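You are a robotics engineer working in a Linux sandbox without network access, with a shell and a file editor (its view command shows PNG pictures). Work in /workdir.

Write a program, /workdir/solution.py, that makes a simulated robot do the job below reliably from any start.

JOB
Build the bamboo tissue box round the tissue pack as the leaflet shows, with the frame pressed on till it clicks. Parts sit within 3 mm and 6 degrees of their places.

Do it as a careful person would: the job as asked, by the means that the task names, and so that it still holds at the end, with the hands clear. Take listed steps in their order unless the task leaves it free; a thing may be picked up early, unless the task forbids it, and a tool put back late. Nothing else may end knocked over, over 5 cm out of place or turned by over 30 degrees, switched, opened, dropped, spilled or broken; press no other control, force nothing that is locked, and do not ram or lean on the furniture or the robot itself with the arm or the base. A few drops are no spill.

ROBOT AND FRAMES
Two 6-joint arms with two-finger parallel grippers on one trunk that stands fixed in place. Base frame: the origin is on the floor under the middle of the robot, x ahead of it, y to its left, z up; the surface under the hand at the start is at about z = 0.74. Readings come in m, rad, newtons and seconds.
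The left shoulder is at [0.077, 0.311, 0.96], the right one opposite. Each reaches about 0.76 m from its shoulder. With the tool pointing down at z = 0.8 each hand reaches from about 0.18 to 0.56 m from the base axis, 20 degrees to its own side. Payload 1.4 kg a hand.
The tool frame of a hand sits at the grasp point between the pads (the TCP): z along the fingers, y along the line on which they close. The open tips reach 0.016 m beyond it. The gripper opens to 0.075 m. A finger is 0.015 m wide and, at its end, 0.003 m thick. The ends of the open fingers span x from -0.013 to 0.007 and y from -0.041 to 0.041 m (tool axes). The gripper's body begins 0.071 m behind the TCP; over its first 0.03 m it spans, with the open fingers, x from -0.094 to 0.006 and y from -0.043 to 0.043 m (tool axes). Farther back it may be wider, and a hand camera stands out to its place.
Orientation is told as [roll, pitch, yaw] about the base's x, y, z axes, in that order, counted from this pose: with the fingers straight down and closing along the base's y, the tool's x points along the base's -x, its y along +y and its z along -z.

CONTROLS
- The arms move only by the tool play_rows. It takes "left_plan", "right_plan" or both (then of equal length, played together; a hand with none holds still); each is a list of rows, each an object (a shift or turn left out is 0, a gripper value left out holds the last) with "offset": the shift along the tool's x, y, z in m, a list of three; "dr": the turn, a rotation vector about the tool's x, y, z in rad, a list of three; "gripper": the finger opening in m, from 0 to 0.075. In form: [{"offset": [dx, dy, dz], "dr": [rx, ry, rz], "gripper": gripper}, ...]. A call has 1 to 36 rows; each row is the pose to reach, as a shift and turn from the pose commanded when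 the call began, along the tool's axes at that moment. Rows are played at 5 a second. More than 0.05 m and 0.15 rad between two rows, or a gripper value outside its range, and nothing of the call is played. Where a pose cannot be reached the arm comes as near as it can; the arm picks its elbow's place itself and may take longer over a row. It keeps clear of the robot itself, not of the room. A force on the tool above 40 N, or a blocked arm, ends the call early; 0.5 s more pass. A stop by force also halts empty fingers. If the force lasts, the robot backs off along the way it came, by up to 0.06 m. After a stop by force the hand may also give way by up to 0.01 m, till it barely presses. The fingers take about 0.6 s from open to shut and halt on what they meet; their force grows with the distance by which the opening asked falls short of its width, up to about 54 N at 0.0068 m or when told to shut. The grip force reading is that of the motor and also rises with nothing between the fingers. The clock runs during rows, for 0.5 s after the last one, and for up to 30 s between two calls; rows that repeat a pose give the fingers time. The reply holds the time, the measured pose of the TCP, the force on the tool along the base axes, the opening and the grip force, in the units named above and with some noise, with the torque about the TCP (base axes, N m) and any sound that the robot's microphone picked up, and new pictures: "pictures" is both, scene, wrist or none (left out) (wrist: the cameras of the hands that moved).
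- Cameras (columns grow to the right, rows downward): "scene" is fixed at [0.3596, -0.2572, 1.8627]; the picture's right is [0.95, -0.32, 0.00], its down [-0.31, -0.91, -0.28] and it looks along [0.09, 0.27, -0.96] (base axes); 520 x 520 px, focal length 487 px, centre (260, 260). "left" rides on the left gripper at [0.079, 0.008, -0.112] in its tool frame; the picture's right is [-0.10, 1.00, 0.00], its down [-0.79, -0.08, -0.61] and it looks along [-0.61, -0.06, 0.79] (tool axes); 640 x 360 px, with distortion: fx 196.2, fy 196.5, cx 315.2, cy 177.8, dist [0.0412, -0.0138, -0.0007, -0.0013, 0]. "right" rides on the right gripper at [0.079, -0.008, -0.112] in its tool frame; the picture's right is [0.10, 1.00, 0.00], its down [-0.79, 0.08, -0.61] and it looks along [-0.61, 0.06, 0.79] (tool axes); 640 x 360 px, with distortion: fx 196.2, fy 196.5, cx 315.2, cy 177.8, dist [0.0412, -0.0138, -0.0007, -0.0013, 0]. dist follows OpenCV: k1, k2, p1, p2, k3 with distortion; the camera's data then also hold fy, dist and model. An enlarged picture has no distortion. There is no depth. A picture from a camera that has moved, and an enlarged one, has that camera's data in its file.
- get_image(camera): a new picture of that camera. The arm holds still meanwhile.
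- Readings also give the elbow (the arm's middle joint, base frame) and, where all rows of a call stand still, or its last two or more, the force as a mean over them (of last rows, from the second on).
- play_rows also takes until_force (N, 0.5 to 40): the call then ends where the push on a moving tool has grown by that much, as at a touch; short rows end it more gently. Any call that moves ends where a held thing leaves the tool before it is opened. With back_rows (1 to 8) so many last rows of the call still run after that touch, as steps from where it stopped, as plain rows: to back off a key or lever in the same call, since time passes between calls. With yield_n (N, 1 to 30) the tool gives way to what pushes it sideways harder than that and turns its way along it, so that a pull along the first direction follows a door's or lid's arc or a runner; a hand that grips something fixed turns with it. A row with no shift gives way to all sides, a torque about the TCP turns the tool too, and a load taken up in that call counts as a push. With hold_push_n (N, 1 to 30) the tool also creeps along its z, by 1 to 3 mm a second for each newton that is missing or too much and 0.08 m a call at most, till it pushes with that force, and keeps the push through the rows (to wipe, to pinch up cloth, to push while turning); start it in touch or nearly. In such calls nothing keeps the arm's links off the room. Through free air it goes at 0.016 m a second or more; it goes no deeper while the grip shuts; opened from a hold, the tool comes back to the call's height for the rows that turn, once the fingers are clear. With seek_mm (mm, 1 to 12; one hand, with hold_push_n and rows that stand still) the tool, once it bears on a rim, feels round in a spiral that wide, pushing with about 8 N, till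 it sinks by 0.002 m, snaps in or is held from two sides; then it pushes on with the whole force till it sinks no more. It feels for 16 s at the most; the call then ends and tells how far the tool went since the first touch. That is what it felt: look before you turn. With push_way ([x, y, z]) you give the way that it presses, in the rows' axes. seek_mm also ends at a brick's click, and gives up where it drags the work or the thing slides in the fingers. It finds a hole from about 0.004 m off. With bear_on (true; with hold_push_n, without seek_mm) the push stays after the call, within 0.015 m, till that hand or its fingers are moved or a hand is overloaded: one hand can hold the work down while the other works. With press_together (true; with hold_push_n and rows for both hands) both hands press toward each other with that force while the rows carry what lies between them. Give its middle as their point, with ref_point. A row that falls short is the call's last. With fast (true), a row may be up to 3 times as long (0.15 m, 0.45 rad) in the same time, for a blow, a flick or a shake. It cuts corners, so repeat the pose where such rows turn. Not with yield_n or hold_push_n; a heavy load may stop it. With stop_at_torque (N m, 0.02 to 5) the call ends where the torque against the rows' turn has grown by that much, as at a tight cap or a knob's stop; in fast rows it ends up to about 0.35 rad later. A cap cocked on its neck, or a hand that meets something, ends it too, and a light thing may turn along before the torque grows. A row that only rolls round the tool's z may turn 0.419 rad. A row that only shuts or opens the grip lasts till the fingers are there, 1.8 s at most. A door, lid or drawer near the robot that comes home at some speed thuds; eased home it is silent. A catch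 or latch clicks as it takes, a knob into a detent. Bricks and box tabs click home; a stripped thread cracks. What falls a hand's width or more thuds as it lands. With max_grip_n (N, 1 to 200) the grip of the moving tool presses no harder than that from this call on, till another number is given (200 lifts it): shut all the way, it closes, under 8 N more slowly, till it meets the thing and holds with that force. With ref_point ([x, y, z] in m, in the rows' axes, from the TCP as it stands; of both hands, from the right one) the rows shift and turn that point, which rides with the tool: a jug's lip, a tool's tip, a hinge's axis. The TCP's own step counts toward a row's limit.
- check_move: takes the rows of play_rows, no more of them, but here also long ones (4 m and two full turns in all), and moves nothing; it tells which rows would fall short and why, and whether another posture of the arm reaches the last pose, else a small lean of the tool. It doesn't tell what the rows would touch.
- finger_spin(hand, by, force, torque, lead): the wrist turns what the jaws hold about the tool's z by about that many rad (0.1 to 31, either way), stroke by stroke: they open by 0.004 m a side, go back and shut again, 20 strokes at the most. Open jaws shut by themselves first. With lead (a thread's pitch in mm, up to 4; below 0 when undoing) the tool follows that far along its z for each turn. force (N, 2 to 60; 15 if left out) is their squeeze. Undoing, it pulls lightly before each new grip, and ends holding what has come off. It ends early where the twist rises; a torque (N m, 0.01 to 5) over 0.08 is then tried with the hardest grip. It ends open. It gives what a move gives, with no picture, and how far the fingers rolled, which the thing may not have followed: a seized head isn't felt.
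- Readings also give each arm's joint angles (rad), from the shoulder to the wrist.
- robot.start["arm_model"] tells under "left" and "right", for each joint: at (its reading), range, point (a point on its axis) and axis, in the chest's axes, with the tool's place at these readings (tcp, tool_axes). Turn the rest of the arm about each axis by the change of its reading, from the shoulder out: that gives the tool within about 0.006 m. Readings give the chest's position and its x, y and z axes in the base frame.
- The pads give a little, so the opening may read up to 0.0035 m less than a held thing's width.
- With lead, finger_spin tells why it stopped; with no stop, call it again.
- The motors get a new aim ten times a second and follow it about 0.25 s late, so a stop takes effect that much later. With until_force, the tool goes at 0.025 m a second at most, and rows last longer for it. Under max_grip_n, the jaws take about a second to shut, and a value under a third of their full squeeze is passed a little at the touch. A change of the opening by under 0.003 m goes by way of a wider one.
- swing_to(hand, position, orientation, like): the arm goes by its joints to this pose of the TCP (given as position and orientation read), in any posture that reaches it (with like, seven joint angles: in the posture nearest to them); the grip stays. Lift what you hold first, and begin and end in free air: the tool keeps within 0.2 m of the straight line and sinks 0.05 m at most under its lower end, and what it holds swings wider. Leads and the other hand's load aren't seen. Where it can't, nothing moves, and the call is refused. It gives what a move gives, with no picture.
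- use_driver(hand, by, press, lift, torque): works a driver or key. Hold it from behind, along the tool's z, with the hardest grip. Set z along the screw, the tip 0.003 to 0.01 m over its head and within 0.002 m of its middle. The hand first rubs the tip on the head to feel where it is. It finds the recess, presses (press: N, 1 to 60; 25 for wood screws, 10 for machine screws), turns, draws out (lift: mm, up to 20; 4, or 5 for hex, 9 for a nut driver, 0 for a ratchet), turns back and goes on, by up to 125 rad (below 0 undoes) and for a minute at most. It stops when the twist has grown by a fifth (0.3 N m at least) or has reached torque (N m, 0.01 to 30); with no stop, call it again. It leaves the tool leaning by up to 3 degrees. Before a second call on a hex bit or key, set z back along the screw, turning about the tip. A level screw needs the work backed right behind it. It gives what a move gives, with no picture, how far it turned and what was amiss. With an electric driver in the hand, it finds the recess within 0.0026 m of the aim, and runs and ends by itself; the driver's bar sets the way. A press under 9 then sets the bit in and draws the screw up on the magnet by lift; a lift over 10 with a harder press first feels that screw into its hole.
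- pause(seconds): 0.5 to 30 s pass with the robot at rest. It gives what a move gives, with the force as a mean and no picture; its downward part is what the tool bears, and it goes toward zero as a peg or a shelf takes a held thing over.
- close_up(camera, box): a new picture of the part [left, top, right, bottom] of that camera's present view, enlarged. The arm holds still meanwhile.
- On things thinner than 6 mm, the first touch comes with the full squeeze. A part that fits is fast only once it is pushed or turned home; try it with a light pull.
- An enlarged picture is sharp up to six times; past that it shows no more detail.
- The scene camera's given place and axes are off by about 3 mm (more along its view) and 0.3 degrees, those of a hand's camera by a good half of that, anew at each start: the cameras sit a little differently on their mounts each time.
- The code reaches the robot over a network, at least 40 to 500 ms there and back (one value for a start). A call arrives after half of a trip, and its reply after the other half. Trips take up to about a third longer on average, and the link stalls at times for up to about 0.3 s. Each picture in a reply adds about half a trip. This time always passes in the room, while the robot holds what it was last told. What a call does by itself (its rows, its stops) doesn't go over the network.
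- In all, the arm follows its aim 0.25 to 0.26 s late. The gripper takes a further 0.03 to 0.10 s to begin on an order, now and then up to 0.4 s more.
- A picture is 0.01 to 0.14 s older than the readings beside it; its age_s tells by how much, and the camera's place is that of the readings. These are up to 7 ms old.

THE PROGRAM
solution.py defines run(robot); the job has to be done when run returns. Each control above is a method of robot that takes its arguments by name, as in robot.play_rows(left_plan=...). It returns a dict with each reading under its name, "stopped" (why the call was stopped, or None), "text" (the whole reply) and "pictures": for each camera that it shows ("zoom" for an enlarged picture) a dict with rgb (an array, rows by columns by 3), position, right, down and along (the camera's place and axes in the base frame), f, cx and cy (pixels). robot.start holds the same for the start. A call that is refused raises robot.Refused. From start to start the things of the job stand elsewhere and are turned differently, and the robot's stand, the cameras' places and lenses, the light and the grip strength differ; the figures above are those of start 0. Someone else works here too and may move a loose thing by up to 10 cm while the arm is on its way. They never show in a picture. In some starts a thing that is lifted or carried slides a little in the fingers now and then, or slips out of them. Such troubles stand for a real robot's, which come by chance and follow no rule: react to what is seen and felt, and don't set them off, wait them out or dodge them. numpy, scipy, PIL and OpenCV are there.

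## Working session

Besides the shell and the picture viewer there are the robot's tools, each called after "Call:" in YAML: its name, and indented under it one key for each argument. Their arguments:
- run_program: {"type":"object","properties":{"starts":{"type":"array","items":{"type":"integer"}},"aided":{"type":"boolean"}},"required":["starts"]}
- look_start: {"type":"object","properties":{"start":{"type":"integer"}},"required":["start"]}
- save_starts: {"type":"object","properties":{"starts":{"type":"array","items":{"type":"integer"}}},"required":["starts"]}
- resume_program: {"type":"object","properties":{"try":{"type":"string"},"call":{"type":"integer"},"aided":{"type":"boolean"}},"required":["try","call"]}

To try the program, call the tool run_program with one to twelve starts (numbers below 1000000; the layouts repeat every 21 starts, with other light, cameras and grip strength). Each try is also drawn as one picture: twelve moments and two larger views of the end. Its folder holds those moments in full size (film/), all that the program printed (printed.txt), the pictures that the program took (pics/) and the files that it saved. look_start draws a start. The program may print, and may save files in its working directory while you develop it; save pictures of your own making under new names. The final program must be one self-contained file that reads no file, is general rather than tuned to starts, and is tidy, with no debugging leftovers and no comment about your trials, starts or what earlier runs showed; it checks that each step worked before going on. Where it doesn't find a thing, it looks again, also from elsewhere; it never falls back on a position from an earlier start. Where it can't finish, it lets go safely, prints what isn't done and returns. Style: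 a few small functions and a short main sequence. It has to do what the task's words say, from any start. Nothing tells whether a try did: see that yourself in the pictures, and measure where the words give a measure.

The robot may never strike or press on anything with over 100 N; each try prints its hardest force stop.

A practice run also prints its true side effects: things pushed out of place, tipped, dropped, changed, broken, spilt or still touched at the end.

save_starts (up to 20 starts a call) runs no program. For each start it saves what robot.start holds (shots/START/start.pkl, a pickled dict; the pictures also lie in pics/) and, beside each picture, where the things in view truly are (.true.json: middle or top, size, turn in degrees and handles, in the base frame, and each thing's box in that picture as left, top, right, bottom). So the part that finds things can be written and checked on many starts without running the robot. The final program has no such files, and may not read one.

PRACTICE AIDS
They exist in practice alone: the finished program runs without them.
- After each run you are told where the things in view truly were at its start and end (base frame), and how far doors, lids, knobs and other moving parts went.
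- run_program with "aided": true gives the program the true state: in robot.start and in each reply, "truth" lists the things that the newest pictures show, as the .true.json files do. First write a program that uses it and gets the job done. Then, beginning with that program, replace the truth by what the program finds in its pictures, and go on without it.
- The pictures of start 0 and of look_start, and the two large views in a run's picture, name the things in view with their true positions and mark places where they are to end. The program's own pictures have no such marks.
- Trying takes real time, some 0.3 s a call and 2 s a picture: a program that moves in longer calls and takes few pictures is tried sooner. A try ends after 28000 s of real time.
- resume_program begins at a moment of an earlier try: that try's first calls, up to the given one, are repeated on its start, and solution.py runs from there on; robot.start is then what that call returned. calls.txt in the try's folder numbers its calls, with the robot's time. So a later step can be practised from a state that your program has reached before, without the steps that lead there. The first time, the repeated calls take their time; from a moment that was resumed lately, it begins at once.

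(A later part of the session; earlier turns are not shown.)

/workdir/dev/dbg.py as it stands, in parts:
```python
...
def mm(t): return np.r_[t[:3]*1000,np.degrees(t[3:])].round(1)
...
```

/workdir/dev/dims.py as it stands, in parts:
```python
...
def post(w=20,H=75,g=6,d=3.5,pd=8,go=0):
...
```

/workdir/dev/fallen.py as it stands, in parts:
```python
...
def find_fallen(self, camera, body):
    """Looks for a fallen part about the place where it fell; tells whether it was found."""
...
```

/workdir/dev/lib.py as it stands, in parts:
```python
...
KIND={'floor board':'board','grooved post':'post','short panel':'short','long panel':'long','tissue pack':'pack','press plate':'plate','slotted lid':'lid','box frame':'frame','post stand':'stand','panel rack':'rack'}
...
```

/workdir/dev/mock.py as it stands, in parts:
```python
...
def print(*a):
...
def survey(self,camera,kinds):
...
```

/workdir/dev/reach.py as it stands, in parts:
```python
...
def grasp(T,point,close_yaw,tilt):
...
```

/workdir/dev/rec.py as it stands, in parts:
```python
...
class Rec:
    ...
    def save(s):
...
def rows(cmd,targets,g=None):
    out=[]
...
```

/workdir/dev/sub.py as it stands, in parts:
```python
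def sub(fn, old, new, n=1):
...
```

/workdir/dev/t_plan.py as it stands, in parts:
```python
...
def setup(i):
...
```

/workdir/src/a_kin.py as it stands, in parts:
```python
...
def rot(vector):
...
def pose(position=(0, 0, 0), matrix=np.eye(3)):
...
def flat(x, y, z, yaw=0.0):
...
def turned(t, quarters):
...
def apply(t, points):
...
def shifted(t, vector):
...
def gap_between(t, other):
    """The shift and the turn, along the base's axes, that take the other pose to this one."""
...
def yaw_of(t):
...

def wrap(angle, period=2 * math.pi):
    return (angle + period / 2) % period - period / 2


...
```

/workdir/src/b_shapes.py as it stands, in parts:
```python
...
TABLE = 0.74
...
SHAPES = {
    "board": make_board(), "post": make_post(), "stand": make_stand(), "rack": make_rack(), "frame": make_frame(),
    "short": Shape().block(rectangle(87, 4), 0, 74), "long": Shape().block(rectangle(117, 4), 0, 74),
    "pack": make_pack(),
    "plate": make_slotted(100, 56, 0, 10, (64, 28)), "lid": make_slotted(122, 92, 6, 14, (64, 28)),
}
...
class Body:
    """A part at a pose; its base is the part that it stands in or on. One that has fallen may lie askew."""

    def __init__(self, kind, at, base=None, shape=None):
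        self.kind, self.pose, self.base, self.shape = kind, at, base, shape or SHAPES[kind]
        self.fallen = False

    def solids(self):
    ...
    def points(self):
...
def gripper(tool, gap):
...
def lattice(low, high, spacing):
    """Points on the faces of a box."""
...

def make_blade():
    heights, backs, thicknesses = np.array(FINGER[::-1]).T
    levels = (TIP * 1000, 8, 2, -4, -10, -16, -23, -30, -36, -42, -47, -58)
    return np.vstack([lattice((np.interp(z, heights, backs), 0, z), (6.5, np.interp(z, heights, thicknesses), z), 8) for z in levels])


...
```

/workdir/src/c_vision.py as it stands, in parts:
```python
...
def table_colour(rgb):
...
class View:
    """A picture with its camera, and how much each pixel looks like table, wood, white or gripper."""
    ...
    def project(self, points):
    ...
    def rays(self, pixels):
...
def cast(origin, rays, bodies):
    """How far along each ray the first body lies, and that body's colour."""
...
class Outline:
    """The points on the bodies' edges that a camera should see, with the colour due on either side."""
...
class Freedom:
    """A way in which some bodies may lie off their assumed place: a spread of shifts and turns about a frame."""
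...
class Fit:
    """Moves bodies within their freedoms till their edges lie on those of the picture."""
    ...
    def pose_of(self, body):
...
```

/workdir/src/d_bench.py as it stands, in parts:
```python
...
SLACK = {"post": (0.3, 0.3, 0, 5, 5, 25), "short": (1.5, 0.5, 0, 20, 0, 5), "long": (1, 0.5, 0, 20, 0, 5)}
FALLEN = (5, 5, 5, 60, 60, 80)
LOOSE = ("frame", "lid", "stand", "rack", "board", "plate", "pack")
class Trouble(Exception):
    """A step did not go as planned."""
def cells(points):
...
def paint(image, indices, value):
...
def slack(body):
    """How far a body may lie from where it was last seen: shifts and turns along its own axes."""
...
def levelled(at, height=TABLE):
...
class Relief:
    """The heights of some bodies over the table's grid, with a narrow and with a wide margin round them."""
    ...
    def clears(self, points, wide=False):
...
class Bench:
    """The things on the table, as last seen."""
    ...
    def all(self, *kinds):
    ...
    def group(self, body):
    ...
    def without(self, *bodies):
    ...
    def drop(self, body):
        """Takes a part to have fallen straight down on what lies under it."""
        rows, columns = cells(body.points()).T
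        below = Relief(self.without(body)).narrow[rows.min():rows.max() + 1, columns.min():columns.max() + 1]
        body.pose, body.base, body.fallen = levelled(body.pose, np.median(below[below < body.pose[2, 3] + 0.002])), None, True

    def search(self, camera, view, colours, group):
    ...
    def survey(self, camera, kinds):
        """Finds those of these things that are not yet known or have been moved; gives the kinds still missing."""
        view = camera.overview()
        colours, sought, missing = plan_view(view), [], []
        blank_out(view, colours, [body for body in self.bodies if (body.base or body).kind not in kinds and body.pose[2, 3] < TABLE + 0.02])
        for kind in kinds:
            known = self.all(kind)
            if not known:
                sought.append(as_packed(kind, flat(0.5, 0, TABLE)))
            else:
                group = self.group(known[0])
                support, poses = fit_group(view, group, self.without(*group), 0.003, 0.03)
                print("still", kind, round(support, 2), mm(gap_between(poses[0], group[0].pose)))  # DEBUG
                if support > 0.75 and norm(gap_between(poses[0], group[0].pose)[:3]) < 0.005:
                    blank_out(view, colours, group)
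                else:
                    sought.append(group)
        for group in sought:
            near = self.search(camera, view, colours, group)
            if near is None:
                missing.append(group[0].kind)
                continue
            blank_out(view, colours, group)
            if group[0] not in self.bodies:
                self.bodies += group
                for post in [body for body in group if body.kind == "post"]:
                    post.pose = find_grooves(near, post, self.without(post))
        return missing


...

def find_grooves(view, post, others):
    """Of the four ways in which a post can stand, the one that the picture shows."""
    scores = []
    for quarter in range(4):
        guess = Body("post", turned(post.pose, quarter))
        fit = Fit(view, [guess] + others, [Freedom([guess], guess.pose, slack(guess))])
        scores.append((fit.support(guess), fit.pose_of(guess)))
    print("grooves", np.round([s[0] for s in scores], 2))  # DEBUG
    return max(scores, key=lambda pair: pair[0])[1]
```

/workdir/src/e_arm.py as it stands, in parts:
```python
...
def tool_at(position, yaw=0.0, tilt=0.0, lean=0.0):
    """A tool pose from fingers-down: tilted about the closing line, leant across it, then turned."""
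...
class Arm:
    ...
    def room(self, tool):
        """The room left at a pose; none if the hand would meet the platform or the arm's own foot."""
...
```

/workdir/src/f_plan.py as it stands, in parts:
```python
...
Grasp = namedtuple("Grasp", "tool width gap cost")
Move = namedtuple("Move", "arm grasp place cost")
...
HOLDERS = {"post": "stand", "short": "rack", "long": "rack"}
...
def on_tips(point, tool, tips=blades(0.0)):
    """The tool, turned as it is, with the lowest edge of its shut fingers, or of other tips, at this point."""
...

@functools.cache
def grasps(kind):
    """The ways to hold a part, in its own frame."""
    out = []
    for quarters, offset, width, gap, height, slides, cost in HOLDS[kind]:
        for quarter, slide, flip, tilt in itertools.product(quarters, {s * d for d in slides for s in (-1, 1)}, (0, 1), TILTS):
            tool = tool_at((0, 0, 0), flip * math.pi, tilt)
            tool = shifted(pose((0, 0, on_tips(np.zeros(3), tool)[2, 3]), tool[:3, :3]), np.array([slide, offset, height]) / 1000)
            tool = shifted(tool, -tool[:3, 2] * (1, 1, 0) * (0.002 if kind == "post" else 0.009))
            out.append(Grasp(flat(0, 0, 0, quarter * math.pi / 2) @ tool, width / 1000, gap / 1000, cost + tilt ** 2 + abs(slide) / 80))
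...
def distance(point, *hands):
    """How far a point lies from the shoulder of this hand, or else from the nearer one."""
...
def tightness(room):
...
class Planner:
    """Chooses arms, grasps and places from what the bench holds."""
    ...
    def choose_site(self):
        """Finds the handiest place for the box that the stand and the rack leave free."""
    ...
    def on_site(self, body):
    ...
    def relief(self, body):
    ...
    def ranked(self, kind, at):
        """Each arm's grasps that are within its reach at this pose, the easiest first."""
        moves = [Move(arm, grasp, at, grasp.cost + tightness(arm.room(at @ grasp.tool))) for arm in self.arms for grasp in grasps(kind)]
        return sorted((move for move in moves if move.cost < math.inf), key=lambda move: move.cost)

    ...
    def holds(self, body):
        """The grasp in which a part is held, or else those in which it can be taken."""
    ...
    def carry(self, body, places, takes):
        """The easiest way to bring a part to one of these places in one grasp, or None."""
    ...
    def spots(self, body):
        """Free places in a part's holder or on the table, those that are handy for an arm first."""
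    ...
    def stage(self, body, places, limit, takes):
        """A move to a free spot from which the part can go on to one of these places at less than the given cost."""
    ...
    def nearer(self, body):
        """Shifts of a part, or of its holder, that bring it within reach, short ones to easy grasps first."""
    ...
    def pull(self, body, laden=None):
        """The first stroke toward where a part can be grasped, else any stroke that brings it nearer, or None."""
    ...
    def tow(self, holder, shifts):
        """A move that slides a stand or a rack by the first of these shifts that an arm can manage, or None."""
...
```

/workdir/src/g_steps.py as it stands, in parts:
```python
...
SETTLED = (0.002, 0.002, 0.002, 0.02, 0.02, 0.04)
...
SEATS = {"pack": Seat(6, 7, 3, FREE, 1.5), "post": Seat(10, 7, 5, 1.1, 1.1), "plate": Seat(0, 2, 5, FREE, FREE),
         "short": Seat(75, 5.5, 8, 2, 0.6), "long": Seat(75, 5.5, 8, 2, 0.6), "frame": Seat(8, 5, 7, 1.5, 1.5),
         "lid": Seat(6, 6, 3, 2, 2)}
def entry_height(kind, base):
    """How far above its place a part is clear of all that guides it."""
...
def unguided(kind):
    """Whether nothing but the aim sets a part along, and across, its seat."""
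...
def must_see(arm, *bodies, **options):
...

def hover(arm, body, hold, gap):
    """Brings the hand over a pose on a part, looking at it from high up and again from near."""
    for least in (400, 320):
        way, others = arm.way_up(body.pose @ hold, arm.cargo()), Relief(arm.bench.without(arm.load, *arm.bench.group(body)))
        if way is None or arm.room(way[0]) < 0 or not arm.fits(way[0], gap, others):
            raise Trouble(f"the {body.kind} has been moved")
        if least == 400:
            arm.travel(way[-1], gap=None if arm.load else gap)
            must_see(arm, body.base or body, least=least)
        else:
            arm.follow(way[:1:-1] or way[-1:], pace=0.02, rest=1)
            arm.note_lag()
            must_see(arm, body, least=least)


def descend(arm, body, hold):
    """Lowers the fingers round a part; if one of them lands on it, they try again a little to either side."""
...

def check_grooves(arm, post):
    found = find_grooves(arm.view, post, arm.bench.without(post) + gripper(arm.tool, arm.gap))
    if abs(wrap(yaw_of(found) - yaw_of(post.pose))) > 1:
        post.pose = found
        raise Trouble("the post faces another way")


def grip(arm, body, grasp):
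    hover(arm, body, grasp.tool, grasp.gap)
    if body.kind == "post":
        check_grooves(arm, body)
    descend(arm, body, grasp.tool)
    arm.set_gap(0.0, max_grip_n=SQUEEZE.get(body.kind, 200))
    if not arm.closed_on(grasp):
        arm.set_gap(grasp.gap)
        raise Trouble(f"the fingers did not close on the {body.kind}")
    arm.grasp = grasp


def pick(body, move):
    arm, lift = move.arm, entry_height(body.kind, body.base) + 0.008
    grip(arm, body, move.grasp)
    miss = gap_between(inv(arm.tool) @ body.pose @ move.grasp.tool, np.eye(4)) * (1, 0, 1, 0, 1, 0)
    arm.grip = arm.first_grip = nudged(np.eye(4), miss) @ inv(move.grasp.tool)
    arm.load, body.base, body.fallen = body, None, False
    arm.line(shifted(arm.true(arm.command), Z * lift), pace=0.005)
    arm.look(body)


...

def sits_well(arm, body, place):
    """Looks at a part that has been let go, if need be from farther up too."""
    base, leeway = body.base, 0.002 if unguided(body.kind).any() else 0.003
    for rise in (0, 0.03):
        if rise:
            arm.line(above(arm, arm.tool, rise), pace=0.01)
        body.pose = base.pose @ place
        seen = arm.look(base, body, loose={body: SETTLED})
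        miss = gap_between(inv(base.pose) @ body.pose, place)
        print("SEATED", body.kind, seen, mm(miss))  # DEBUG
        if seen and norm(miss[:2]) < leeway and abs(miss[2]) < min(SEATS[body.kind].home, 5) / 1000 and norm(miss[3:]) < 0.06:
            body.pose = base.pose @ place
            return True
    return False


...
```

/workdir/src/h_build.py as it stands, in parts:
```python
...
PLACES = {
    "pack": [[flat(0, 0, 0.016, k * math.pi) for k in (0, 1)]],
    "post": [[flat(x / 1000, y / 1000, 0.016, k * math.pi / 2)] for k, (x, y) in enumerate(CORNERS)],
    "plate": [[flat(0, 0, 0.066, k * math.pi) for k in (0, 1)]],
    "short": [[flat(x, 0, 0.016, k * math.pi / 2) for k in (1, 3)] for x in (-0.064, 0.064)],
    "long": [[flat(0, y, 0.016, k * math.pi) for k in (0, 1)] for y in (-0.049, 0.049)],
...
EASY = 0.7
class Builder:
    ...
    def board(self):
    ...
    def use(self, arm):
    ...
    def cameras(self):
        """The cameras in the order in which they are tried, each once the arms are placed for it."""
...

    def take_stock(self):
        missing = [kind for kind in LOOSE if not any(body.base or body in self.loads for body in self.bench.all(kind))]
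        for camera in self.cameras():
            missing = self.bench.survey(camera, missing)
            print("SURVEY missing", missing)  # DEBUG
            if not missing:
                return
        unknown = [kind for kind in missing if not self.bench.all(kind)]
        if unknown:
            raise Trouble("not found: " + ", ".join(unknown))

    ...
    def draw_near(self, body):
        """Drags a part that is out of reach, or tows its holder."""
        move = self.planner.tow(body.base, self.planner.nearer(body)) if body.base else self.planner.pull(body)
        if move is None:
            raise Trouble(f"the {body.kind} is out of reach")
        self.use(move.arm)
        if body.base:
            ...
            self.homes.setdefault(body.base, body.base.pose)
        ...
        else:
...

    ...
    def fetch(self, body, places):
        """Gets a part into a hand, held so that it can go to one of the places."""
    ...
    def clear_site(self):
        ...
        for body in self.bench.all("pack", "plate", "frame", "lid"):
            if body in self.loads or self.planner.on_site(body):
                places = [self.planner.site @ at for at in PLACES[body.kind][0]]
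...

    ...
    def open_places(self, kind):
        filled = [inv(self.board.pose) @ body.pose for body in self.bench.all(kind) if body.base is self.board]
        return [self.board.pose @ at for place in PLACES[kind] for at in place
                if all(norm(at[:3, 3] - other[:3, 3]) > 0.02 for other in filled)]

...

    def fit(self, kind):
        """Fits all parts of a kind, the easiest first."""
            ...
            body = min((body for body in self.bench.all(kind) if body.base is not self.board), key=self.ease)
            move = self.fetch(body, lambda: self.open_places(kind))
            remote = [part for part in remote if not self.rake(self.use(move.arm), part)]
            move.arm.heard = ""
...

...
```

View /tmp/f12.jpg

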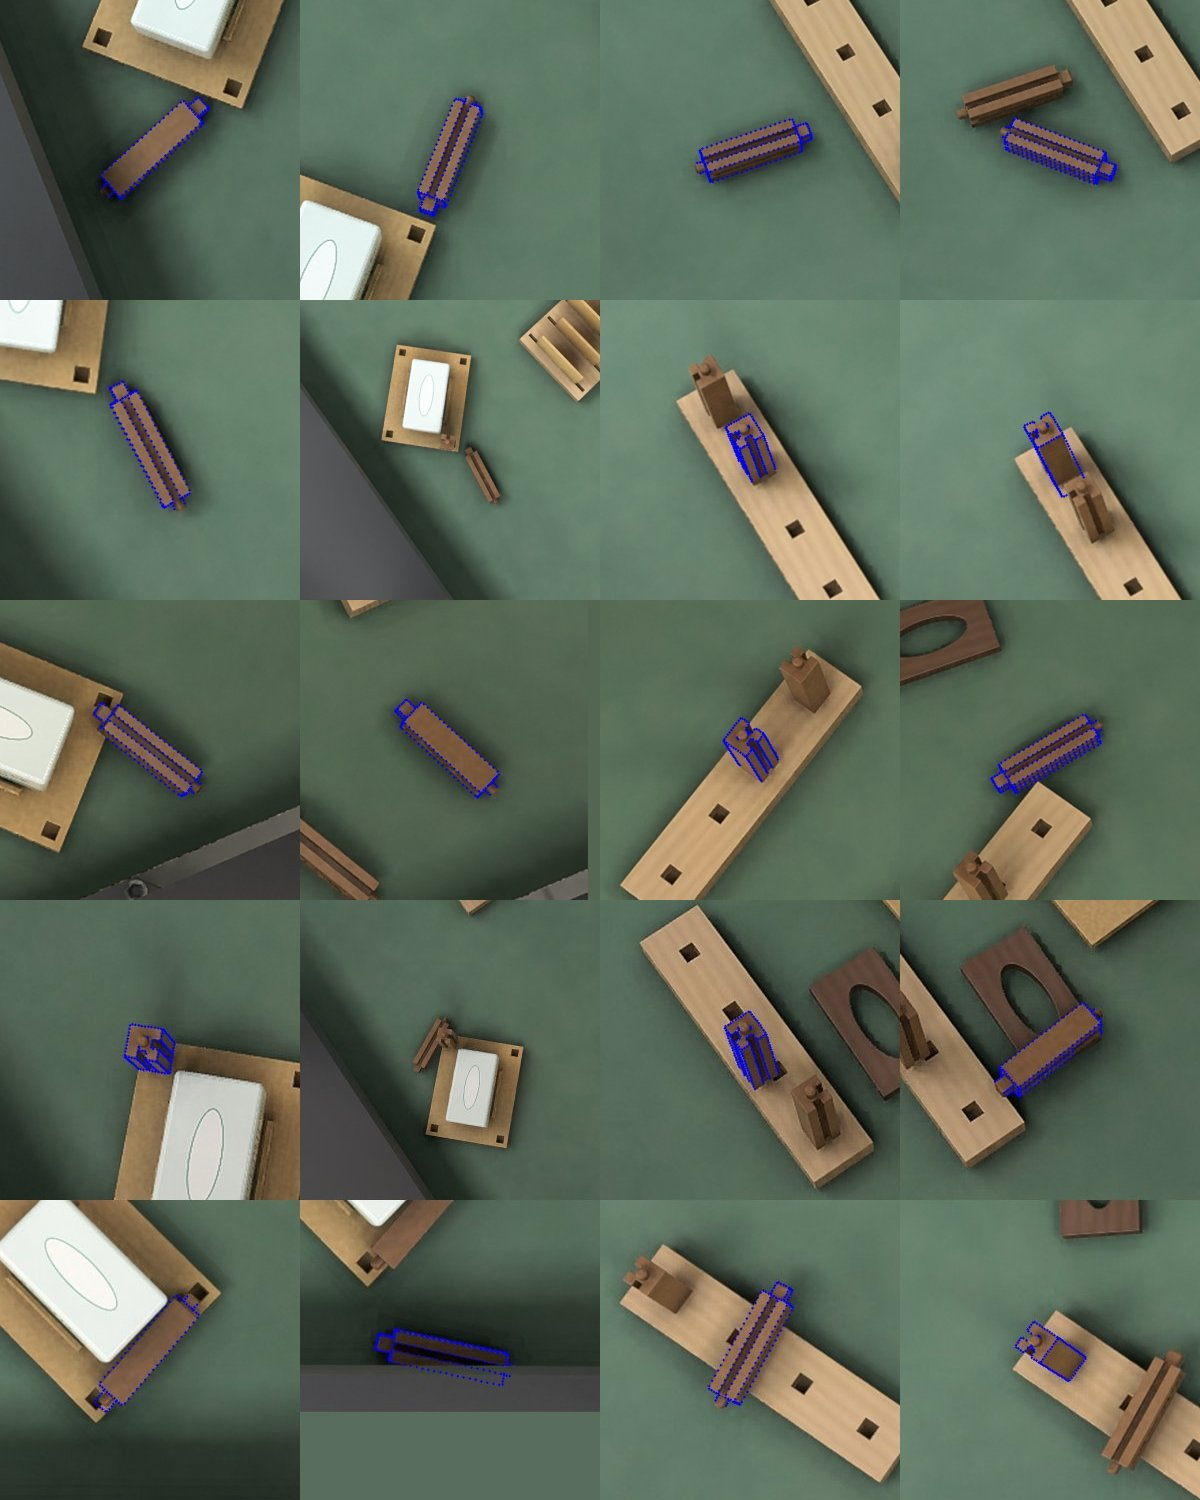

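```bash
cd /workdir; cat dev/sub.py dev/t_plan.py; cp -r src /tmp/src_bak6; cat > /tmp/ed.py <<'EOF'
exec(open('dev/sub.py').read())
# shapes
sub('f', '''@functools.cache
def hull_points(kind):
    """Points all over the box round a part."""
    corners = np.vstack(SHAPES[kind].corners) * 1000
    return lattice(np.minimum(corners.min(axis=0), 0), corners.max(axis=0), 9)


''', '''@functools.cache
def lying_grasps():
    """The ways to hold a post that lies on its side so that it can be stood up."""
    lying = pose(Z * 0.01, rot(Y * math.pi / 2))
    tools = [on_tips(np.array([0.042, 0, 0.003]), tool_at((0, 0, 0), math.pi * (tilt > 0), tilt)) for tilt in (0.8, 0.7, 0.55, -0.4, -0.5)]
    return [Grasp(inv(turned(lying, quarter)) @ tool, 0.02, 0.036, 1.5) for quarter in range(4) for tool in tools]


''')
sub('f', '''        moves = [Move(arm, grasp, at, grasp.cost + tightness(arm.room(at @ grasp.tool))) for arm in self.arms for grasp in grasps(kind)]
''', '''        options = lying_grasps() if kind == "post" and not upright(at) else grasps(kind)
        moves = [Move(arm, grasp, at, grasp.cost + tightness(arm.room(at @ grasp.tool))) for arm in self.arms for grasp in options]
''')
sub('a', '''def wrap(''', '''def upright(t):
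    return t[2, 2] > 0.7


def wrap(''')
sub('b', '''def make_blade():''', '''@functools.cache
def hull_points(kind):
    """Points all over the box round a part."""
    corners = np.vstack(SHAPES[kind].corners) * 1000
    return lattice(np.minimum(corners.min(axis=0), 0), corners.max(axis=0), 9)


def make_blade():''')
sub('d', 'FALLEN = (5, 5, 5, 60, 60, 80)', 'FALLEN = (7, 7, 7, 80, 80, 80)')
sub('d', '''        rows, columns = cells(body.points()).T
        below = Relief(self.without(body)).narrow[rows.min():rows.max() + 1, columns.min():columns.max() + 1]
        body.pose, body.base, body.fallen = levelled(body.pose, np.median(below[below < body.pose[2, 3] + 0.002])), None, True
''', '''        body.pose, body.base, body.fallen = landed(body.kind, body.pose, Z, self.without(body)), None, True
''')
sub('d', '''                    post.pose = find_grooves(near, post, self.without(post))
''', '''                    post.pose = find_grooves(near, post, self.without(post))[1]
''')
s = open('src/d_bench.py').read()
s = s[:s.index('def find_grooves')] + '''def fit_alone(view, body, at, others):
    """Fits a part to a picture from this pose; gives the share of its edges found, and its pose."""
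    guess = Body(body.kind, at)
    fit = Fit(view, [guess] + others, [Freedom([guess], at, slack(body))])
    return fit.support(guess), fit.pose_of(guess)


def find_grooves(view, post, others):
    """The best fit of all the ways in which a post can face."""
    ends = [post.pose] if upright(post.pose) else [post.pose, post.pose @ pose(Z * 0.075, rot(X * math.pi))]
    fits = [fit_alone(view, post, turned(at, quarter), others) for at in ends for quarter in range(4)]
    print("grooves", np.round([s[0] for s in fits], 2))  # DEBUG
    return max(fits, key=lambda fit: fit[0])


# ---------------------------------------------------------------- parts that have fallen


def landed(kind, at, way, others):
    """Where a part lies once it has come down along this line on its nearest face, far enough to be borne under its middle."""
    axes, box, heights = np.vstack([at[:3, :3].T, -at[:3, :3].T]), hull_points(kind), Relief(others).narrow
    lean = np.cross(axes[axes[:, 2].argmax()], Z)
    level = rot(lean * math.asin(norm(lean)) / (norm(lean) + 1e-9)) @ at[:3, :3]
    at = pose(apply(at, box.mean(axis=0)) - level @ box.mean(axis=0), level)
    levels = apply(at, box)[:, 2]
    underside = box[levels < levels.min() + 1e-4]
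    for height in np.linspace(TABLE + 0.12, TABLE, 121):
        trial = shifted(at, way / way[2] * (height - levels.min()))
        borne = underside[heights[tuple(cells(apply(trial, underside)).T)] > height - 0.0005]
        if len(borne) and (np.abs(borne.mean(axis=0) - underside.mean(axis=0)) < np.ptp(underside, axis=0) / 4 + 1e-6).all():
            break
    return trial


def aligned(view, bodies):
    """Copies of the bodies, moved to where this picture shows them."""
    groups = [[other for other in bodies if (other.base or other) is body] for body in bodies if not body.base]
    fit = Fit(view, bodies, [Freedom(group, group[0].pose, (0.002, 0.002, 0.002, 0, 0, 0.015)) for group in groups])
    return [Body(body.kind, fit.pose_of(body)) for body in bodies]


def clues(view, bodies, colour):
    """What the bodies leave unexplained in a picture: edges, as cosine and sine of their doubled angle, and patches of a colour."""
    down, right = np.gradient(view.tint, axis=(0, 1))
    edges = ((right + 1j * down) ** 2).sum(axis=2)
    edges *= cv2.dilate(view.colours[..., colour], np.ones((3, 3))) / (np.abs(edges) + 0.002)
    edges = np.dstack([edges.real, edges.imag])
    for pixel in view.project(Outline(view, bodies).points):
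        cv2.circle(edges, pixel.round().astype(int), 3, (0, 0), -1)
    edges, colours = cv2.pyrDown(edges), cv2.pyrDown(view.colours)
    pixels = 2 * np.indices(edges.shape[:2])[::-1].reshape(2, -1).T
    due = cast(view.camera[:3, 3], view.rays(pixels), bodies)[1].reshape(edges.shape[:2])
    return edges[..., 0], edges[..., 1], colours[..., colour] * np.where(due == colour, 1, 1.6).astype(np.float32) - 1


def templates(view, body):
    """What a body adds to each kind of clue, about the pixel of its middle."""
    outline, middle = Outline(view, [body]), view.project(body.points().mean(axis=0))
    half = int(np.abs(view.project(body.points()) - middle).max() / 2) + 2
    edges, patch = np.zeros((2 * half + 1,) * 2, np.complex64), np.zeros((2 * half + 1,) * 2, np.float32)
    offsets = ((view.project(outline.points) - middle) / 2).round().astype(int) + half
    np.add.at(edges, tuple(offsets.T[::-1]), (outline.normals @ (1, 1j)) ** 2 * outline.weights)
    for solid in body.solids():
        paint(patch, ((view.project(solid) - middle) / 2).round()[:, ::-1] + half, 1)
    return edges.real, edges.imag, patch * float(outline.weights.sum() / patch.sum() / 2)


def likely_falls(view, kind, centre, others):
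    """For each way in which a part may be turned, how well it explains a picture of this place at best, and in which pose."""
    images, eye = clues(view, aligned(view, others), SHAPES[kind].colour), view.camera[:3, 3]
    middle = np.vstack(SHAPES[kind].corners).mean(axis=0)
    for lean, yaw in itertools.product((0, math.pi / 2) if kind == "post" else (0,), np.arange(48) * math.pi / 48):
        turn = rot(Z * yaw) @ rot(X * lean)
        kernels = templates(view, Body(kind, pose(centre - turn @ middle, turn)))
        score = sum(cv2.filter2D(image, -1, kernel, borderType=cv2.BORDER_CONSTANT) for image, kernel in zip(images, kernels))
        _, peak, _, pixel = cv2.minMaxLoc(score)
        ray = view.rays(2 * np.array([pixel]))[0]
        yield peak, pose(eye + ray * (centre[2] - eye[2]) / ray[2] - turn @ middle, turn)


def find_at(camera, body, poses, others):
    """Tells whether a fallen part lies at one of these poses, and if so puts it there."""
    view = camera.picture(np.vstack([Body(body.kind, at).points() for at in poses]))
    others = aligned(view, others)
    fits = [(*fit_alone(view, body, at, others), at) for at in poses]
    print("   find_at", body.kind, [(round(float(s), 2), round(float(norm((found - at)[:3, 3]) * 1000))) for s, found, at in fits])  # DEBUG
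    support, _, at = max(fits, key=lambda fit: fit[0] * (norm((fit[1] - fit[2])[:2, 3]) < 0.01))
    if support > 0.75 and norm((_ - at)[:2, 3]) < 0.01:
        body.pose = at
        return True
    return False


def find_anywhere(camera, body, others):
    """Looks all over the table for a fallen part, and closely at the likeliest places; tells whether it was found."""
    matches, tried = [], []
    for centre in np.array(list(itertools.product((0.36, 0.66), (-0.36, 0, 0.36), (TABLE + 0.03,)))):
        matches += likely_falls(camera.picture(centre + 0.24 * np.array([X, -X, Y, -Y])), body.kind, centre, others)
    for peak, at in sorted(matches, key=lambda match: -match[0]):
        if len(tried) < 5 and all(norm(gap_between(at, other) / (0.02, 0.02, 1, 1, 1, 1.6)) > 1 for other in tried):
            tried.append(at)
            view = camera.picture(Body(body.kind, at).points())
            sight, around = apply(at, hull_points(body.kind)).mean(axis=0) - view.camera[:3, 3], aligned(view, others)
            support, body.pose = fit_alone(view, body, landed(body.kind, at, sight, around), around)
            if body.kind == "post":
                support, body.pose = find_grooves(view, body, around)
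            body.pose = landed(body.kind, body.pose, sight, around)
            print("   anywhere", body.kind, round(peak, 1), round(support, 2), body.pose[:3, 3] * 1000, upright(body.pose))  # DEBUG
            if support > 0.68:
                return True
    return False
'''
open('src/d_bench.py', 'w').write(s)
sub('g', '''    found = find_grooves(arm.view, post, arm.bench.without(post) + gripper(arm.tool, arm.gap))
    if abs(wrap(yaw_of(found) - yaw_of(post.pose))) > 1:''', '''    found = find_grooves(arm.view, post, arm.bench.without(post) + gripper(arm.tool, arm.gap))[1]
    if norm(gap_between(found, post.pose)[3:]) > 1:''')
EOF
python3 /tmp/ed.py && cat > dev/t_fallen.py <<'EOF'
exec(open('dev/lib.py').read())
class Cam:
    def __init__(s,d): s.d=d
    def picture(s,pts):
        d=s.d; c=d['centre']+.5
        v=View(dict(rgb=d['rgb'],f=d['f'],cx=c[0],cy=c[1]),d['camera']); z=d['f']/487
        px=v.project(pts); lo,hi=px.min(0)-8*z,px.max(0)+8*z; ext=max((hi-lo).max(),88*z); lo=(lo+hi-ext)/2; k=520/ext
        M=np.array([[k,0,-k*lo[0]+(k-1)/2],[0,k,-k*lo[1]+(k-1)/2]])
        src=cv2.GaussianBlur(d['rgb'],(0,0),.4/k) if k<1 else d['rgb']
        rgb=cv2.warpAffine(src,M,(520,520),flags=cv2.INTER_CUBIC,borderMode=cv2.BORDER_CONSTANT,borderValue=tuple(table_colour(d['rgb'])))
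        cc=(c-lo)*k; s.view=View(dict(rgb=rgb,f=d['f']*k,cx=cc[0],cy=cc[1]),d['camera']); return s.view
tiles=[]; KINDS=os.environ.get('K','post short long').split()
for run_ in sys.argv[2:]:
    extra=[]
    for f in sorted(glob.glob(f'runs/024_start{run_}/drop_*.pkl')):
        d=pickle.load(open(f,'rb')); kind=f.split('_')[-2]; b=Bench(); b.bodies=[Body(k,p) for k,p,_ in d['bodies']]
        if kind not in KINDS: continue
        for x,(_,_,base) in zip(b.bodies,d['bodies']): x.base=b.all(base)[0] if base else None
        b.bodies+=extra
        c=Cam(d); v=View(dict(rgb=d['rgb'],f=d['f'],cx=d['centre'][0]+.5,cy=d['centre'][1]+.5),d['camera'])
        body=Body(kind,flat(.9,.5,TABLE+.016)); body.fallen=True; b.bodies.append(body); t=time.time()
        B=Builder.__new__(Builder); B.bench=b; B.planner=Planner(b,[]); others=b.without(body)
        seats=B.open_places(kind) if f.endswith('end.pkl') else B.planner.spots(body)
        ok=find_at(c,body,seats,others) or find_anywhere(c,body,others); extra.append(body) if ok else 0
        m=apply(body.pose,[0,0,.0365]); tr=min((x for x in d['truth'] if KIND.get(x['name'])==kind),key=lambda x:norm(np.array(x['centre'])-m))
        print('#',len(tiles),f[14:-4],ok,'err',((m-tr['centre'])*1000).round(0),'tilt',round(math.degrees(math.acos(min(1,body.pose[2,2])))),tr['tilt'],f'{time.time()-t:.0f}s',flush=True)
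        if not ok: c.view=v
        fit=Fit(c.view,b.bodies,[Freedom([body],body.pose,np.array([1e-5]*6))]); im=c.view.rgb.copy()
        for p,o in zip(fit.pixels(fit.amount),fit.outline.owner):
            if fit.bodies[o] is body and ok: cv2.circle(im,p.round().astype(int),2,(0,0,255),-1)
        tiles.append(cv2.resize(im,(300,300),interpolation=cv2.INTER_AREA))
tiles+=[tiles[0]*0]*(-len(tiles)%4)
Image.fromarray(np.vstack([np.hstack(tiles[i:i+4]) for i in range(0,len(tiles),4)])).save(sys.argv[1],quality=85)
EOF
export OMP_NUM_THREADS=1 OPENBLAS_NUM_THREADS=1
(K=post timeout 560 python3 dev/t_fallen.py /tmp/f1.jpg 25 32 34 > /tmp/f1.txt 2>&1 &  K=post timeout 560 python3 dev/t_fallen.py /tmp/f2.jpg 35 45 > /tmp/f2.txt 2>&1; wait); cat /tmp/f1.txt /tmp/f2.txt | grep -v grooves | cut -c1-220
```

```text
def sub(fn, old, new, n=1):
    fn='/workdir/src/'+[f for f in __import__('os').listdir('/workdir/src') if f.startswith(fn+'_')][0] if len(fn)==1 else fn
    s=open(fn).read(); assert s.count(old)>=1,(fn,old); assert n!=1 or s.count(old)==1,(fn,old,s.count(old)); open(fn,'w').write(s.replace(old,new))
exec(open('dev/lib.py').read())
class R: start=pickle.load(open('shots/0/start.pkl','rb'))
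def setup(i):
    b=Bench(); T=truebodies(truth(i),180)
    for k in LOOSE:
        t=[x for x in T if x.kind==k]
        if not t and k=='rack':
            L=[x for x in T if x.kind in('short','long')]; c=np.mean([x.pose[:3,3] for x in L],0); t=[Body('rack',flat(c[0],c[1],TABLE,yaw_of(L[0].pose)))]
        g=as_packed(k,t[0].pose); b.bodies+=g
        for x in g[1:]:
            m=min((y for y in T if y.kind==x.kind),key=lambda y:np.linalg.norm(y.pose[:2,3]-x.pose[:2,3]))
            assert np.linalg.norm(m.pose[:2,3]-x.pose[:2,3])<.003
            x.pose=pose(x.pose[:3,3],m.pose[:3,:3])
    return b,[Arm(R,b,h) for h in SIDE]
def desc(m): 
    if m is None: return 'NONE'
    return f'{m.arm.hand[0].upper()}{m.cost:.2f}'
if __name__=='__main__':
  for i in map(int,sys.argv[1:]):
    t=time.time(); b,arms=setup(i); P=Planner(b,arms); s=f'{i:2d} '
    for k in('board','pack','post','plate','short','long','frame','lid'):
        for x in sorted(b.all(k),key=lambda x:x.pose[0,3]):
            m=next(P.takes(k,x.pose,P.relief(x)),None); s+=f'{k}:{desc(m)} '
            if m is None and not x.base:
                for n in range(6):
                    p=P.pull(x)
                    if p is None: s+='(NOPULL) '; break
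                    s+=f'(pull {p.arm.hand[0]} {math.acos(-p.tool[2,2]):.2f} {np.linalg.norm(p.stroke)*1000:.0f}) '; x.pose=shifted(x.pose,p.stroke*(1-.008/np.linalg.norm(p.stroke)))
                    if next(P.takes(k,x.pose,P.relief(x)),None): break
            b.bodies.remove(x)
    print(s,f'{time.time()-t:.0f}s',flush=True)
   find_at post [(0.45, 2), (0.46, 3), (0.44, 6), (0.44, 6)]
   anywhere post 47.1 0.79 [259.235 -82.809 750.   ] False
# 0 25/drop_0_post_end True err [-3. -0.  0.] tilt 90 90 48s
   find_at post [(0.45, 2), (0.33, 3), (0.46, 6), (0.31, 4)]
   anywhere post 62.4 0.77 [402.127  30.655 750.   ] False
# 1 25/drop_1_post_end True err [-3. -1.  0.] tilt 90 90 47s
   find_at post [(0.2, 6), (0.22, 6), (0.33, 18), (0.3, 18), (0.27, 6), (0.25, 6), (0.3, 16), (0.26, 6), (0.24, 6), (0.27, 6), (0.27, 6), (0.22, 6)]
   anywhere post 57.9 0.96 [466.778 332.687 750.   ] False
# 2 25/drop_2_post_start True err [-2. -1.  0.] tilt 90 90 50s
   find_at post [(0.24, 16), (0.22, 6), (0.34, 19), (0.3, 18), (0.2, 6), (0.21, 6), (0.27, 14), (0.24, 6), (0.24, 6), (0.2, 6), (0.27, 6), (0.23, 6), (0.27, 6), (0.23, 6), (0.24, 6), (0.26, 6)]
   anywhere post 52.6 0.92 [466.826 253.534 750.   ] False
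# 3 25/drop_3_post_start True err [-2. -1.  0.] tilt 90 90 52s
   find_at post [(0.39, 2), (0.18, 3), (0.39, 5), (0.32, 3)]
   anywhere post 105.6 0.68 [ 306.831 -108.208  750.   ] False
# 4 32/drop_0_post_end True err [0. 4. 0.] tilt 90 90 45s
   find_at post [(0.62, 1), (0.18, 3), (0.42, 5), (0.32, 3)]
   anywhere post 27.8 0.45 [ 537.781 -107.717  805.   ] False
   anywhere post 25.5 0.55 [338.969 -35.398 763.   ] False
   anywhere post 21.9 0.28 [543.493 -52.058 826.   ] False
   anywhere post 19.1 0.42 [532.736 -33.697 821.   ] False
   anywhere post 16.9 0.5 [521.752 -33.113 766.   ] False
# 5 32/drop_1_post_end False err [224.  79.  16.] tilt 90 90 51s
   find_at post [(0.27, 6), (0.12, 6), (0.12, 6), (0.13, 6), (0.2, 6), (0.17, 6), (0.18, 6), (0.21, 6), (0.84, 7), (0.89, 7), (0.86, 8), (0.8, 7)]
# 6 32/drop_2_post_start True err [-3.  3.  1.] tilt 0 0 2s
   find_at post [(0.27, 6), (0.13, 6), (0.13, 6), (0.13, 6), (0.22, 6), (0.18, 5), (0.19, 6), (0.21, 6), (0.87, 6), (0.7, 6), (0.65, 6), (0.86, 5)]
# 7 32/drop_3_post_start True err [-3.  4.  1.] tilt 0 0 2s
   find_at post [(0.28, 1), (0.47, 6), (0.45, 4), (0.43, 1)]
   anywhere post 79.2 0.87 [281.614 -78.494 750.   ] False
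# 8 34/drop_0_post_end True err [-5.  4. -9.] tilt 90 103 47s
   find_at post [(0.37, 1), (0.57, 4), (0.27, 1), (0.42, 1)]
   anywhere post 62.8 0.9 [ 323.25  -196.724  750.   ] False
# 9 34/drop_1_post_end True err [-6.  5.  0.] tilt 90 90 48s
   find_at post [(0.16, 5), (0.16, 5), (0.39, 16), (0.43, 16), (0.25, 9), (0.25, 11), (0.4, 5), (0.39, 6), (0.85, 10), (0.65, 10), (0.74, 9), (0.91, 9)]
# 10 34/drop_2_post_start True err [  2.  -0. -10.] tilt 0 0 2s
   find_at post [(0.16, 5), (0.16, 5), (0.39, 16), (0.43, 17), (0.16, 7), (0.28, 10), (0.43, 5), (0.43, 6), (0.3, 6), (0.27, 14), (0.21, 6), (0.27, 5)]
   anywhere post 56.9 0.93 [584.014  66.762 750.   ] False
# 11 34/drop_3_post_start True err [-7.  4.  0.] tilt 90 90 51s
   find_at post [(0.94, 16), (0.38, 4), (0.48, 3), (0.45, 2)]
# 0 35/drop_0_post_end True err [ 9. -5.  0.] tilt 0 0 1s
   find_at post [(0.49, 1), (0.29, 4), (0.57, 4), (0.3, 3)]
   anywhere post 57.1 0.92 [259.163  66.324 828.   ] False
# 1 35/drop_1_post_end True err [-11.  -3.  36.] tilt 90 0 45s
   find_at post [(0.44, 19), (0.2, 4), (0.36, 16), (0.34, 16), (0.29, 3), (0.34, 5), (0.3, 5), (0.27, 5), (0.57, 4), (0.51, 3), (0.53, 2), (0.6, 3)]
   anywhere post 30.9 0.54 [462.602 304.245 762.   ] False
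   anywhere post 20.1 0.74 [466.951 325.487 762.   ] True
# 2 35/drop_2_post_start True err [13.  5. -5.] tilt 0 0 47s
   find_at post [(0.19, 4), (0.19, 4), (0.17, 4), (0.16, 4), (0.23, 4), (0.23, 4), (0.22, 5), (0.2, 5), (0.29, 4), (0.33, 5), (0.31, 6), (0.26, 4)]
   anywhere post 28.1 0.86 [508.685 261.182 756.   ] False
# 3 35/drop_3_post_start True err [11. -2. -5.] tilt 90 92 47s
   find_at post [(0.69, 4), (0.56, 5), (0.47, 4), (0.36, 2)]
   anywhere post 24.2 0.93 [222.123 -18.089 774.   ] False
# 4 45/drop_0_post_end True err [-8. -2.  8.] tilt 90 90 50s
   find_at post [(0.58, 4), (0.55, 4), (0.35, 2), (0.6, 2)]
   anywhere post 47.2 0.69 [165.779 -26.421 750.   ] False
# 5 45/drop_1_post_end True err [-6. -4.  0.] tilt 90 90 49s
   find_at post [(0.18, 4), (0.16, 1), (0.18, 1), (0.18, 4), (0.28, 2), (0.25, 3), (0.23, 2), (0.29, 2), (0.24, 4), (0.22, 4), (0.21, 4), (0.23, 4)]
   anywhere post 36.0 0.9 [434.743 259.415 774.   ] False
# 6 45/drop_2_post_start True err [-4. -3.  6.] tilt 90 90 50s
   find_at post [(0.17, 3), (0.18, 3), (0.23, 4), (0.15, 3), (0.29, 2), (0.23, 2), (0.27, 2), (0.3, 2), (0.16, 4), (0.16, 3), (0.16, 3), (0.17, 4), (0.92, 3), (0.66, 3), (0.6, 4), (0.83, 4)]
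# 7 45/drop_3_post_start True err [-3. -3.  1.] tilt 0 0 2s
```

```bash
cd /workdir; cat > /tmp/ed.py <<'EOF'
exec(open('dev/sub.py').read())
sub('d', '(0.002, 0.002, 0.002, 0, 0, 0.015)', '(0.003, 0.003, 0.002, 0, 0, 0.015)')
sub('d', '''    support, _, at = max(fits, key=lambda fit: fit[0] * (norm((fit[1] - fit[2])[:2, 3]) < 0.01))
    if support > 0.75 and norm((_ - at)[:2, 3]) < 0.01:
        body.pose = at
        return True
    return False
''', '''    fits = [(support, at) for support, found, at in fits if support > 0.75 and norm((found - at)[:2, 3]) < 0.01]
    if fits:
        body.pose = max(fits, key=lambda fit: fit[0])[1]
    return bool(fits)
''')
sub('d', '''    matches, tried = [], []
''', '''    matches, tried, guess = [], [], Body(body.kind, body.pose)
    guess.fallen = True
''')
sub('d', '''            support, body.pose = fit_alone(view, body, landed(body.kind, at, sight, around), around)
            if body.kind == "post":
                support, body.pose = find_grooves(view, body, around)
            body.pose = landed(body.kind, body.pose, sight, around)
            print("   anywhere", body.kind, round(peak, 1), round(support, 2), body.pose[:3, 3] * 1000, upright(body.pose))  # DEBUG
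            if support > 0.68:
                return True
''', '''            support, guess.pose = fit_alone(view, guess, landed(body.kind, at, sight, around), around)
            if body.kind == "post":
                support, guess.pose = find_grooves(view, guess, around)
            print("   anywhere", body.kind, round(peak, 1), round(support, 2), guess.pose[:3, 3] * 1000, upright(guess.pose))  # DEBUG
            if support > 0.66:
                body.pose = landed(body.kind, guess.pose, sight, around)
                return True
''')
sub('b', '''    def __init__(self, kind, at, base=None, shape=None):
        self.kind, self.pose, self.base, self.shape = kind, at, base, shape or SHAPES[kind]
        self.fallen = False
''', '''    def __init__(self, kind, at, base=None, shape=None, fallen=False):
        self.kind, self.pose, self.base, self.shape, self.fallen = kind, at, base, shape or SHAPES[kind], fallen
''')
sub('d', '''    matches, tried, guess = [], [], Body(body.kind, body.pose)
    guess.fallen = True
''', '''    matches, tried, guess = [], [], Body(body.kind, body.pose, fallen=True)
''')
# steps
sub('g', '''def hover(arm, body, hold, gap):''', '''def check_grooves(arm, post):
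    found = find_grooves(arm.view, post, arm.bench.without(post) + gripper(arm.tool, arm.gap))[1]
    if norm(gap_between(found, post.pose)[3:]) > 1:
        post.pose = found
        raise Trouble("the post faces another way")


def hover(arm, body, hold, gap):''')
sub('g', '''def check_grooves(arm, post):
    found = find_grooves(arm.view, post, arm.bench.without(post) + gripper(arm.tool, arm.gap))[1]
    if norm(gap_between(found, post.pose)[3:]) > 1:
        post.pose = found
        raise Trouble("the post faces another way")


def grip(arm, body, grasp):
    hover(arm, body, grasp.tool, grasp.gap)
    if body.kind == "post":
        check_grooves(arm, body)
''', '''def grip(arm, body, grasp):
    hover(arm, body, grasp.tool, grasp.gap)
''')
sub('g', '''            must_see(arm, body, least=least)
''', '''            must_see(arm, body, least=least)
    if body.kind == "post":
        check_grooves(arm, body)
''')
sub('g', '''    arm, lift = move.arm, entry_height(body.kind, body.base) + 0.008
''', '''    arm, lift = move.arm, 0.022 if body.fallen else entry_height(body.kind, body.base) + 0.008
''')
sub('g', '''def sits_well(arm, body, place):
    """Looks at a part that has been let go, if need be from farther up too."""
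    base, leeway = body.base, 0.002 if unguided(body.kind).any() else 0.003
''', '''def in_place(body, at):
    miss, leeway = gap_between(body.pose, at), 0.002 if unguided(body.kind).any() else 0.003
    return norm(miss[:2]) < leeway and abs(miss[2]) < min(SEATS[body.kind].home, 5) / 1000 and norm(miss[3:]) < 0.06


def sits_well(arm, body, place):
    """Looks at a part that has been let go, if need be from farther up too."""
    base = body.base
''')
sub('g', '''        miss = gap_between(inv(base.pose) @ body.pose, place)
        print("SEATED", body.kind, seen, mm(miss))  # DEBUG
        if seen and norm(miss[:2]) < leeway and abs(miss[2]) < min(SEATS[body.kind].home, 5) / 1000 and norm(miss[3:]) < 0.06:
''', '''        print("SEATED", body.kind, seen, mm(gap_between(inv(base.pose) @ body.pose, place)))  # DEBUG
        if seen and in_place(body, base.pose @ place):
''')
# builder
sub('h', '''    def take_stock(self):
        missing = [kind for kind in LOOSE if not any(body.base or body in self.loads for body in self.bench.all(kind))]
        for camera in self.cameras():
            missing = self.bench.survey(camera, missing)
            print("SURVEY missing", missing)  # DEBUG
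            if not missing:
                return
''', '''    def find_fallen(self, body):
        """Looks for a fallen part where it is thought to be, in the seats that it may have dropped into, then anywhere."""
        others, quarters = self.bench.without(body), range(4 if body.kind == "post" else 1)
        seats = [turned(at, k) for at in self.open_places(body.kind) for k in quarters]
        guesses = ([body.pose], seats, self.planner.spots(body) if body.kind in HOLDERS else [])
        return any(find_at(self.overhead, body, poses, others) for poses in guesses if poses) or find_anywhere(self.overhead, body, others)

    def take_stock(self):
        fallen = [body for body in self.bench.bodies if body.fallen]
        missing = [kind for kind in LOOSE if not any(body.base or body in self.loads + fallen for body in self.bench.all(kind))]
        for camera in self.cameras():
            missing = self.bench.survey(camera, missing)
            if camera is self.overhead:
                fallen = [body for body in fallen if not self.find_fallen(body)]
                missing += [body.kind for body in fallen if body.kind in LOOSE]
                fallen = [body for body in fallen if body.kind not in LOOSE]
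            print("SURVEY missing", missing, [body.kind for body in fallen])  # DEBUG
            if not missing and not (fallen and camera is self.overhead):
                return
''')
sub('h', '''for place in PLACES[kind] for at in place
''', '''for place in PLACES.get(kind, ()) for at in place
''')
sub('h', '''    def fit(self, kind):''', '''    def fell_home(self, body):
        """Whether a fallen part has dropped into one of its places, as seen from near."""
        at = min(self.open_places(body.kind), key=lambda at: norm(gap_between(body.pose, at) / SETTLED))
        takes, place = self.planner.holds(body), inv(self.board.pose) @ at
        if takes and norm(gap_between(body.pose, at) / SETTLED) < 8:
            hover(self.use(takes[0].arm), body, takes[0].grasp.tool, takes[0].grasp.gap)
            print("HOME?", body.kind, mm(gap_between(body.pose, self.board.pose @ place)))  # DEBUG
            if in_place(body, self.board.pose @ place):
                body.pose, body.base, body.fallen = self.board.pose @ place, self.board, False
        return body.base is self.board

    def fit(self, kind):''')
sub('h', '''            move = self.fetch(body, lambda: self.open_places(kind))
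''', '''            if body.fallen and self.fell_home(body):
                continue
            move = self.fetch(body, lambda: self.open_places(kind))
''')
sub('h', '''        move = self.planner.tow(body.base, self.planner.nearer(body)) if body.base else self.planner.pull(body)
''', '''        if body.kind in HOLDERS and not body.base:
            raise Trouble(f"the fallen {body.kind} cannot be grasped")
        move = self.planner.tow(body.base, self.planner.nearer(body)) if body.base else self.planner.pull(body)
''')
sub('h', '''            if body in self.loads or self.planner.on_site(body):''', '''            if body in self.loads or body.fallen and body.pose[2, 3] > TABLE + 0.005 or self.planner.on_site(body):''')
EOF
python3 /tmp/ed.py && cat > dev/t_lying.py <<'EOF'
__name__='x'
exec(open('dev/t_plan.py').read())
rng=np.random.default_rng(int(sys.argv[1])); tally={}
for i in map(int,sys.argv[2:]):
    b,arms=setup(i); P=Planner(b,arms); P.choose_site(); board=b.all('board')[0]; board.pose=P.site
    pack=b.all('pack')[0]; pack.pose=board.pose@flat(0,0,.016); pack.base=board
    for x in b.all('plate','frame','lid'):
        if P.on_site(x): b.bodies.remove(x)
    B=Builder.__new__(Builder); B.bench=b; B.planner=P; B.arms=arms
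    stand=b.all('stand')[0]; post=min(b.all('post'),key=lambda x:distance(x.pose[:3,3])); home=post.pose; post.base=None; post.fallen=True; out=[]
    for n in range(6):
        for _ in range(100):
            s=rng.random()**2; c=home[:3,3]*(1-s)+board.pose[:3,3]*s+rng.normal(size=3)*.06
            at=pose((c[0],c[1],TABLE+.01),rot(Z*rng.uniform(0,6.3))@rot(Y*math.pi/2)@rot(Z*rng.integers(4)*math.pi/2))@flat(0,0,-.037)
            if P.relief(post).clears(apply(at,hull_points('post'))+Z*.001): break
        post.pose=at; takes=P.holds(post); places=B.open_places('post')
        move=P.carry(post,places,takes); st=P.stage(post,places,.5*move.cost if move else 2*EASY,takes)
        r='S' if st else 'D' if move else 't' if takes else '-'
        tally[r]=tally.get(r,0)+1; out.append(f'{r}{len(takes)}({distance(c):.2f})')
    print(i,' '.join(out),flush=True)
print(tally)
EOF
export OMP_NUM_THREADS=1 OPENBLAS_NUM_THREADS=1
(python3 dev/t_lying.py 1 0 1 2 3 4 5 6 7 8 9 > /tmp/a.txt 2>&1 & python3 dev/t_lying.py 2 10 11 12 13 14 15 16 17 18 19 > /tmp/b.txt 2>&1; wait); cat /tmp/a.txt /tmp/b.txt
```

```text
0 t2(0.35) S1(0.28) S5(0.28) -0(0.43) S1(0.40) -0(0.27)
1 -0(0.30) -0(0.41) -0(0.46) -0(0.27) t1(0.32) S2(0.23)
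2 -0(0.43) -0(0.48) -0(0.42) S8(0.50) t1(0.39) S4(0.52)
3 -0(0.33) t1(0.31) -0(0.21) D7(0.35) -0(0.25) -0(0.28)
4 -0(0.41) S1(0.38) S5(0.40) -0(0.45) -0(0.45) -0(0.39)
5 -0(0.26) -0(0.28) S3(0.23) -0(0.25) -0(0.24) S5(0.27)
6 S6(0.45) -0(0.31) -0(0.28) -0(0.34) -0(0.33) t5(0.47)
7 -0(0.32) S5(0.35) S6(0.34) S5(0.34) -0(0.34) S5(0.25)
8 -0(0.52) -0(0.35) -0(0.39) -0(0.26) -0(0.53) S7(0.34)
9 D3(0.35) -0(0.36) t1(0.40) t3(0.36) t4(0.44) -0(0.21)
{'t': 8, 'S': 16, '-': 34, 'D': 2}
10 S4(0.34) S5(0.23) -0(0.23) S3(0.47) S2(0.15) -0(0.32)
11 -0(0.40) S6(0.31) -0(0.47) -0(0.39) S2(0.28) S5(0.32)
12 S6(0.46) S4(0.38) S6(0.33) -0(0.29) S3(0.42) S7(0.46)
13 -0(0.42) -0(0.36) -0(0.41) t5(0.31) S2(0.29) S1(0.29)
14 -0(0.38) S3(0.29) -0(0.37) t3(0.44) -0(0.40) -0(0.34)
15 S4(0.34) -0(0.47) S5(0.44) S8(0.33) S1(0.41) -0(0.38)
16 -0(0.53) -0(0.47) S2(0.31) -0(0.36) S4(0.30) -0(0.34)
17 -0(0.40) S2(0.44) -0(0.33) S2(0.31) -0(0.35) S4(0.44)
18 S5(0.31) S3(0.44) S5(0.32) S5(0.37) -0(0.35) S5(0.39)
19 -0(0.35) -0(0.38) -0(0.28) S3(0.33) S3(0.31) D2(0.32)
{'S': 31, '-': 26, 't': 2, 'D': 1}
```

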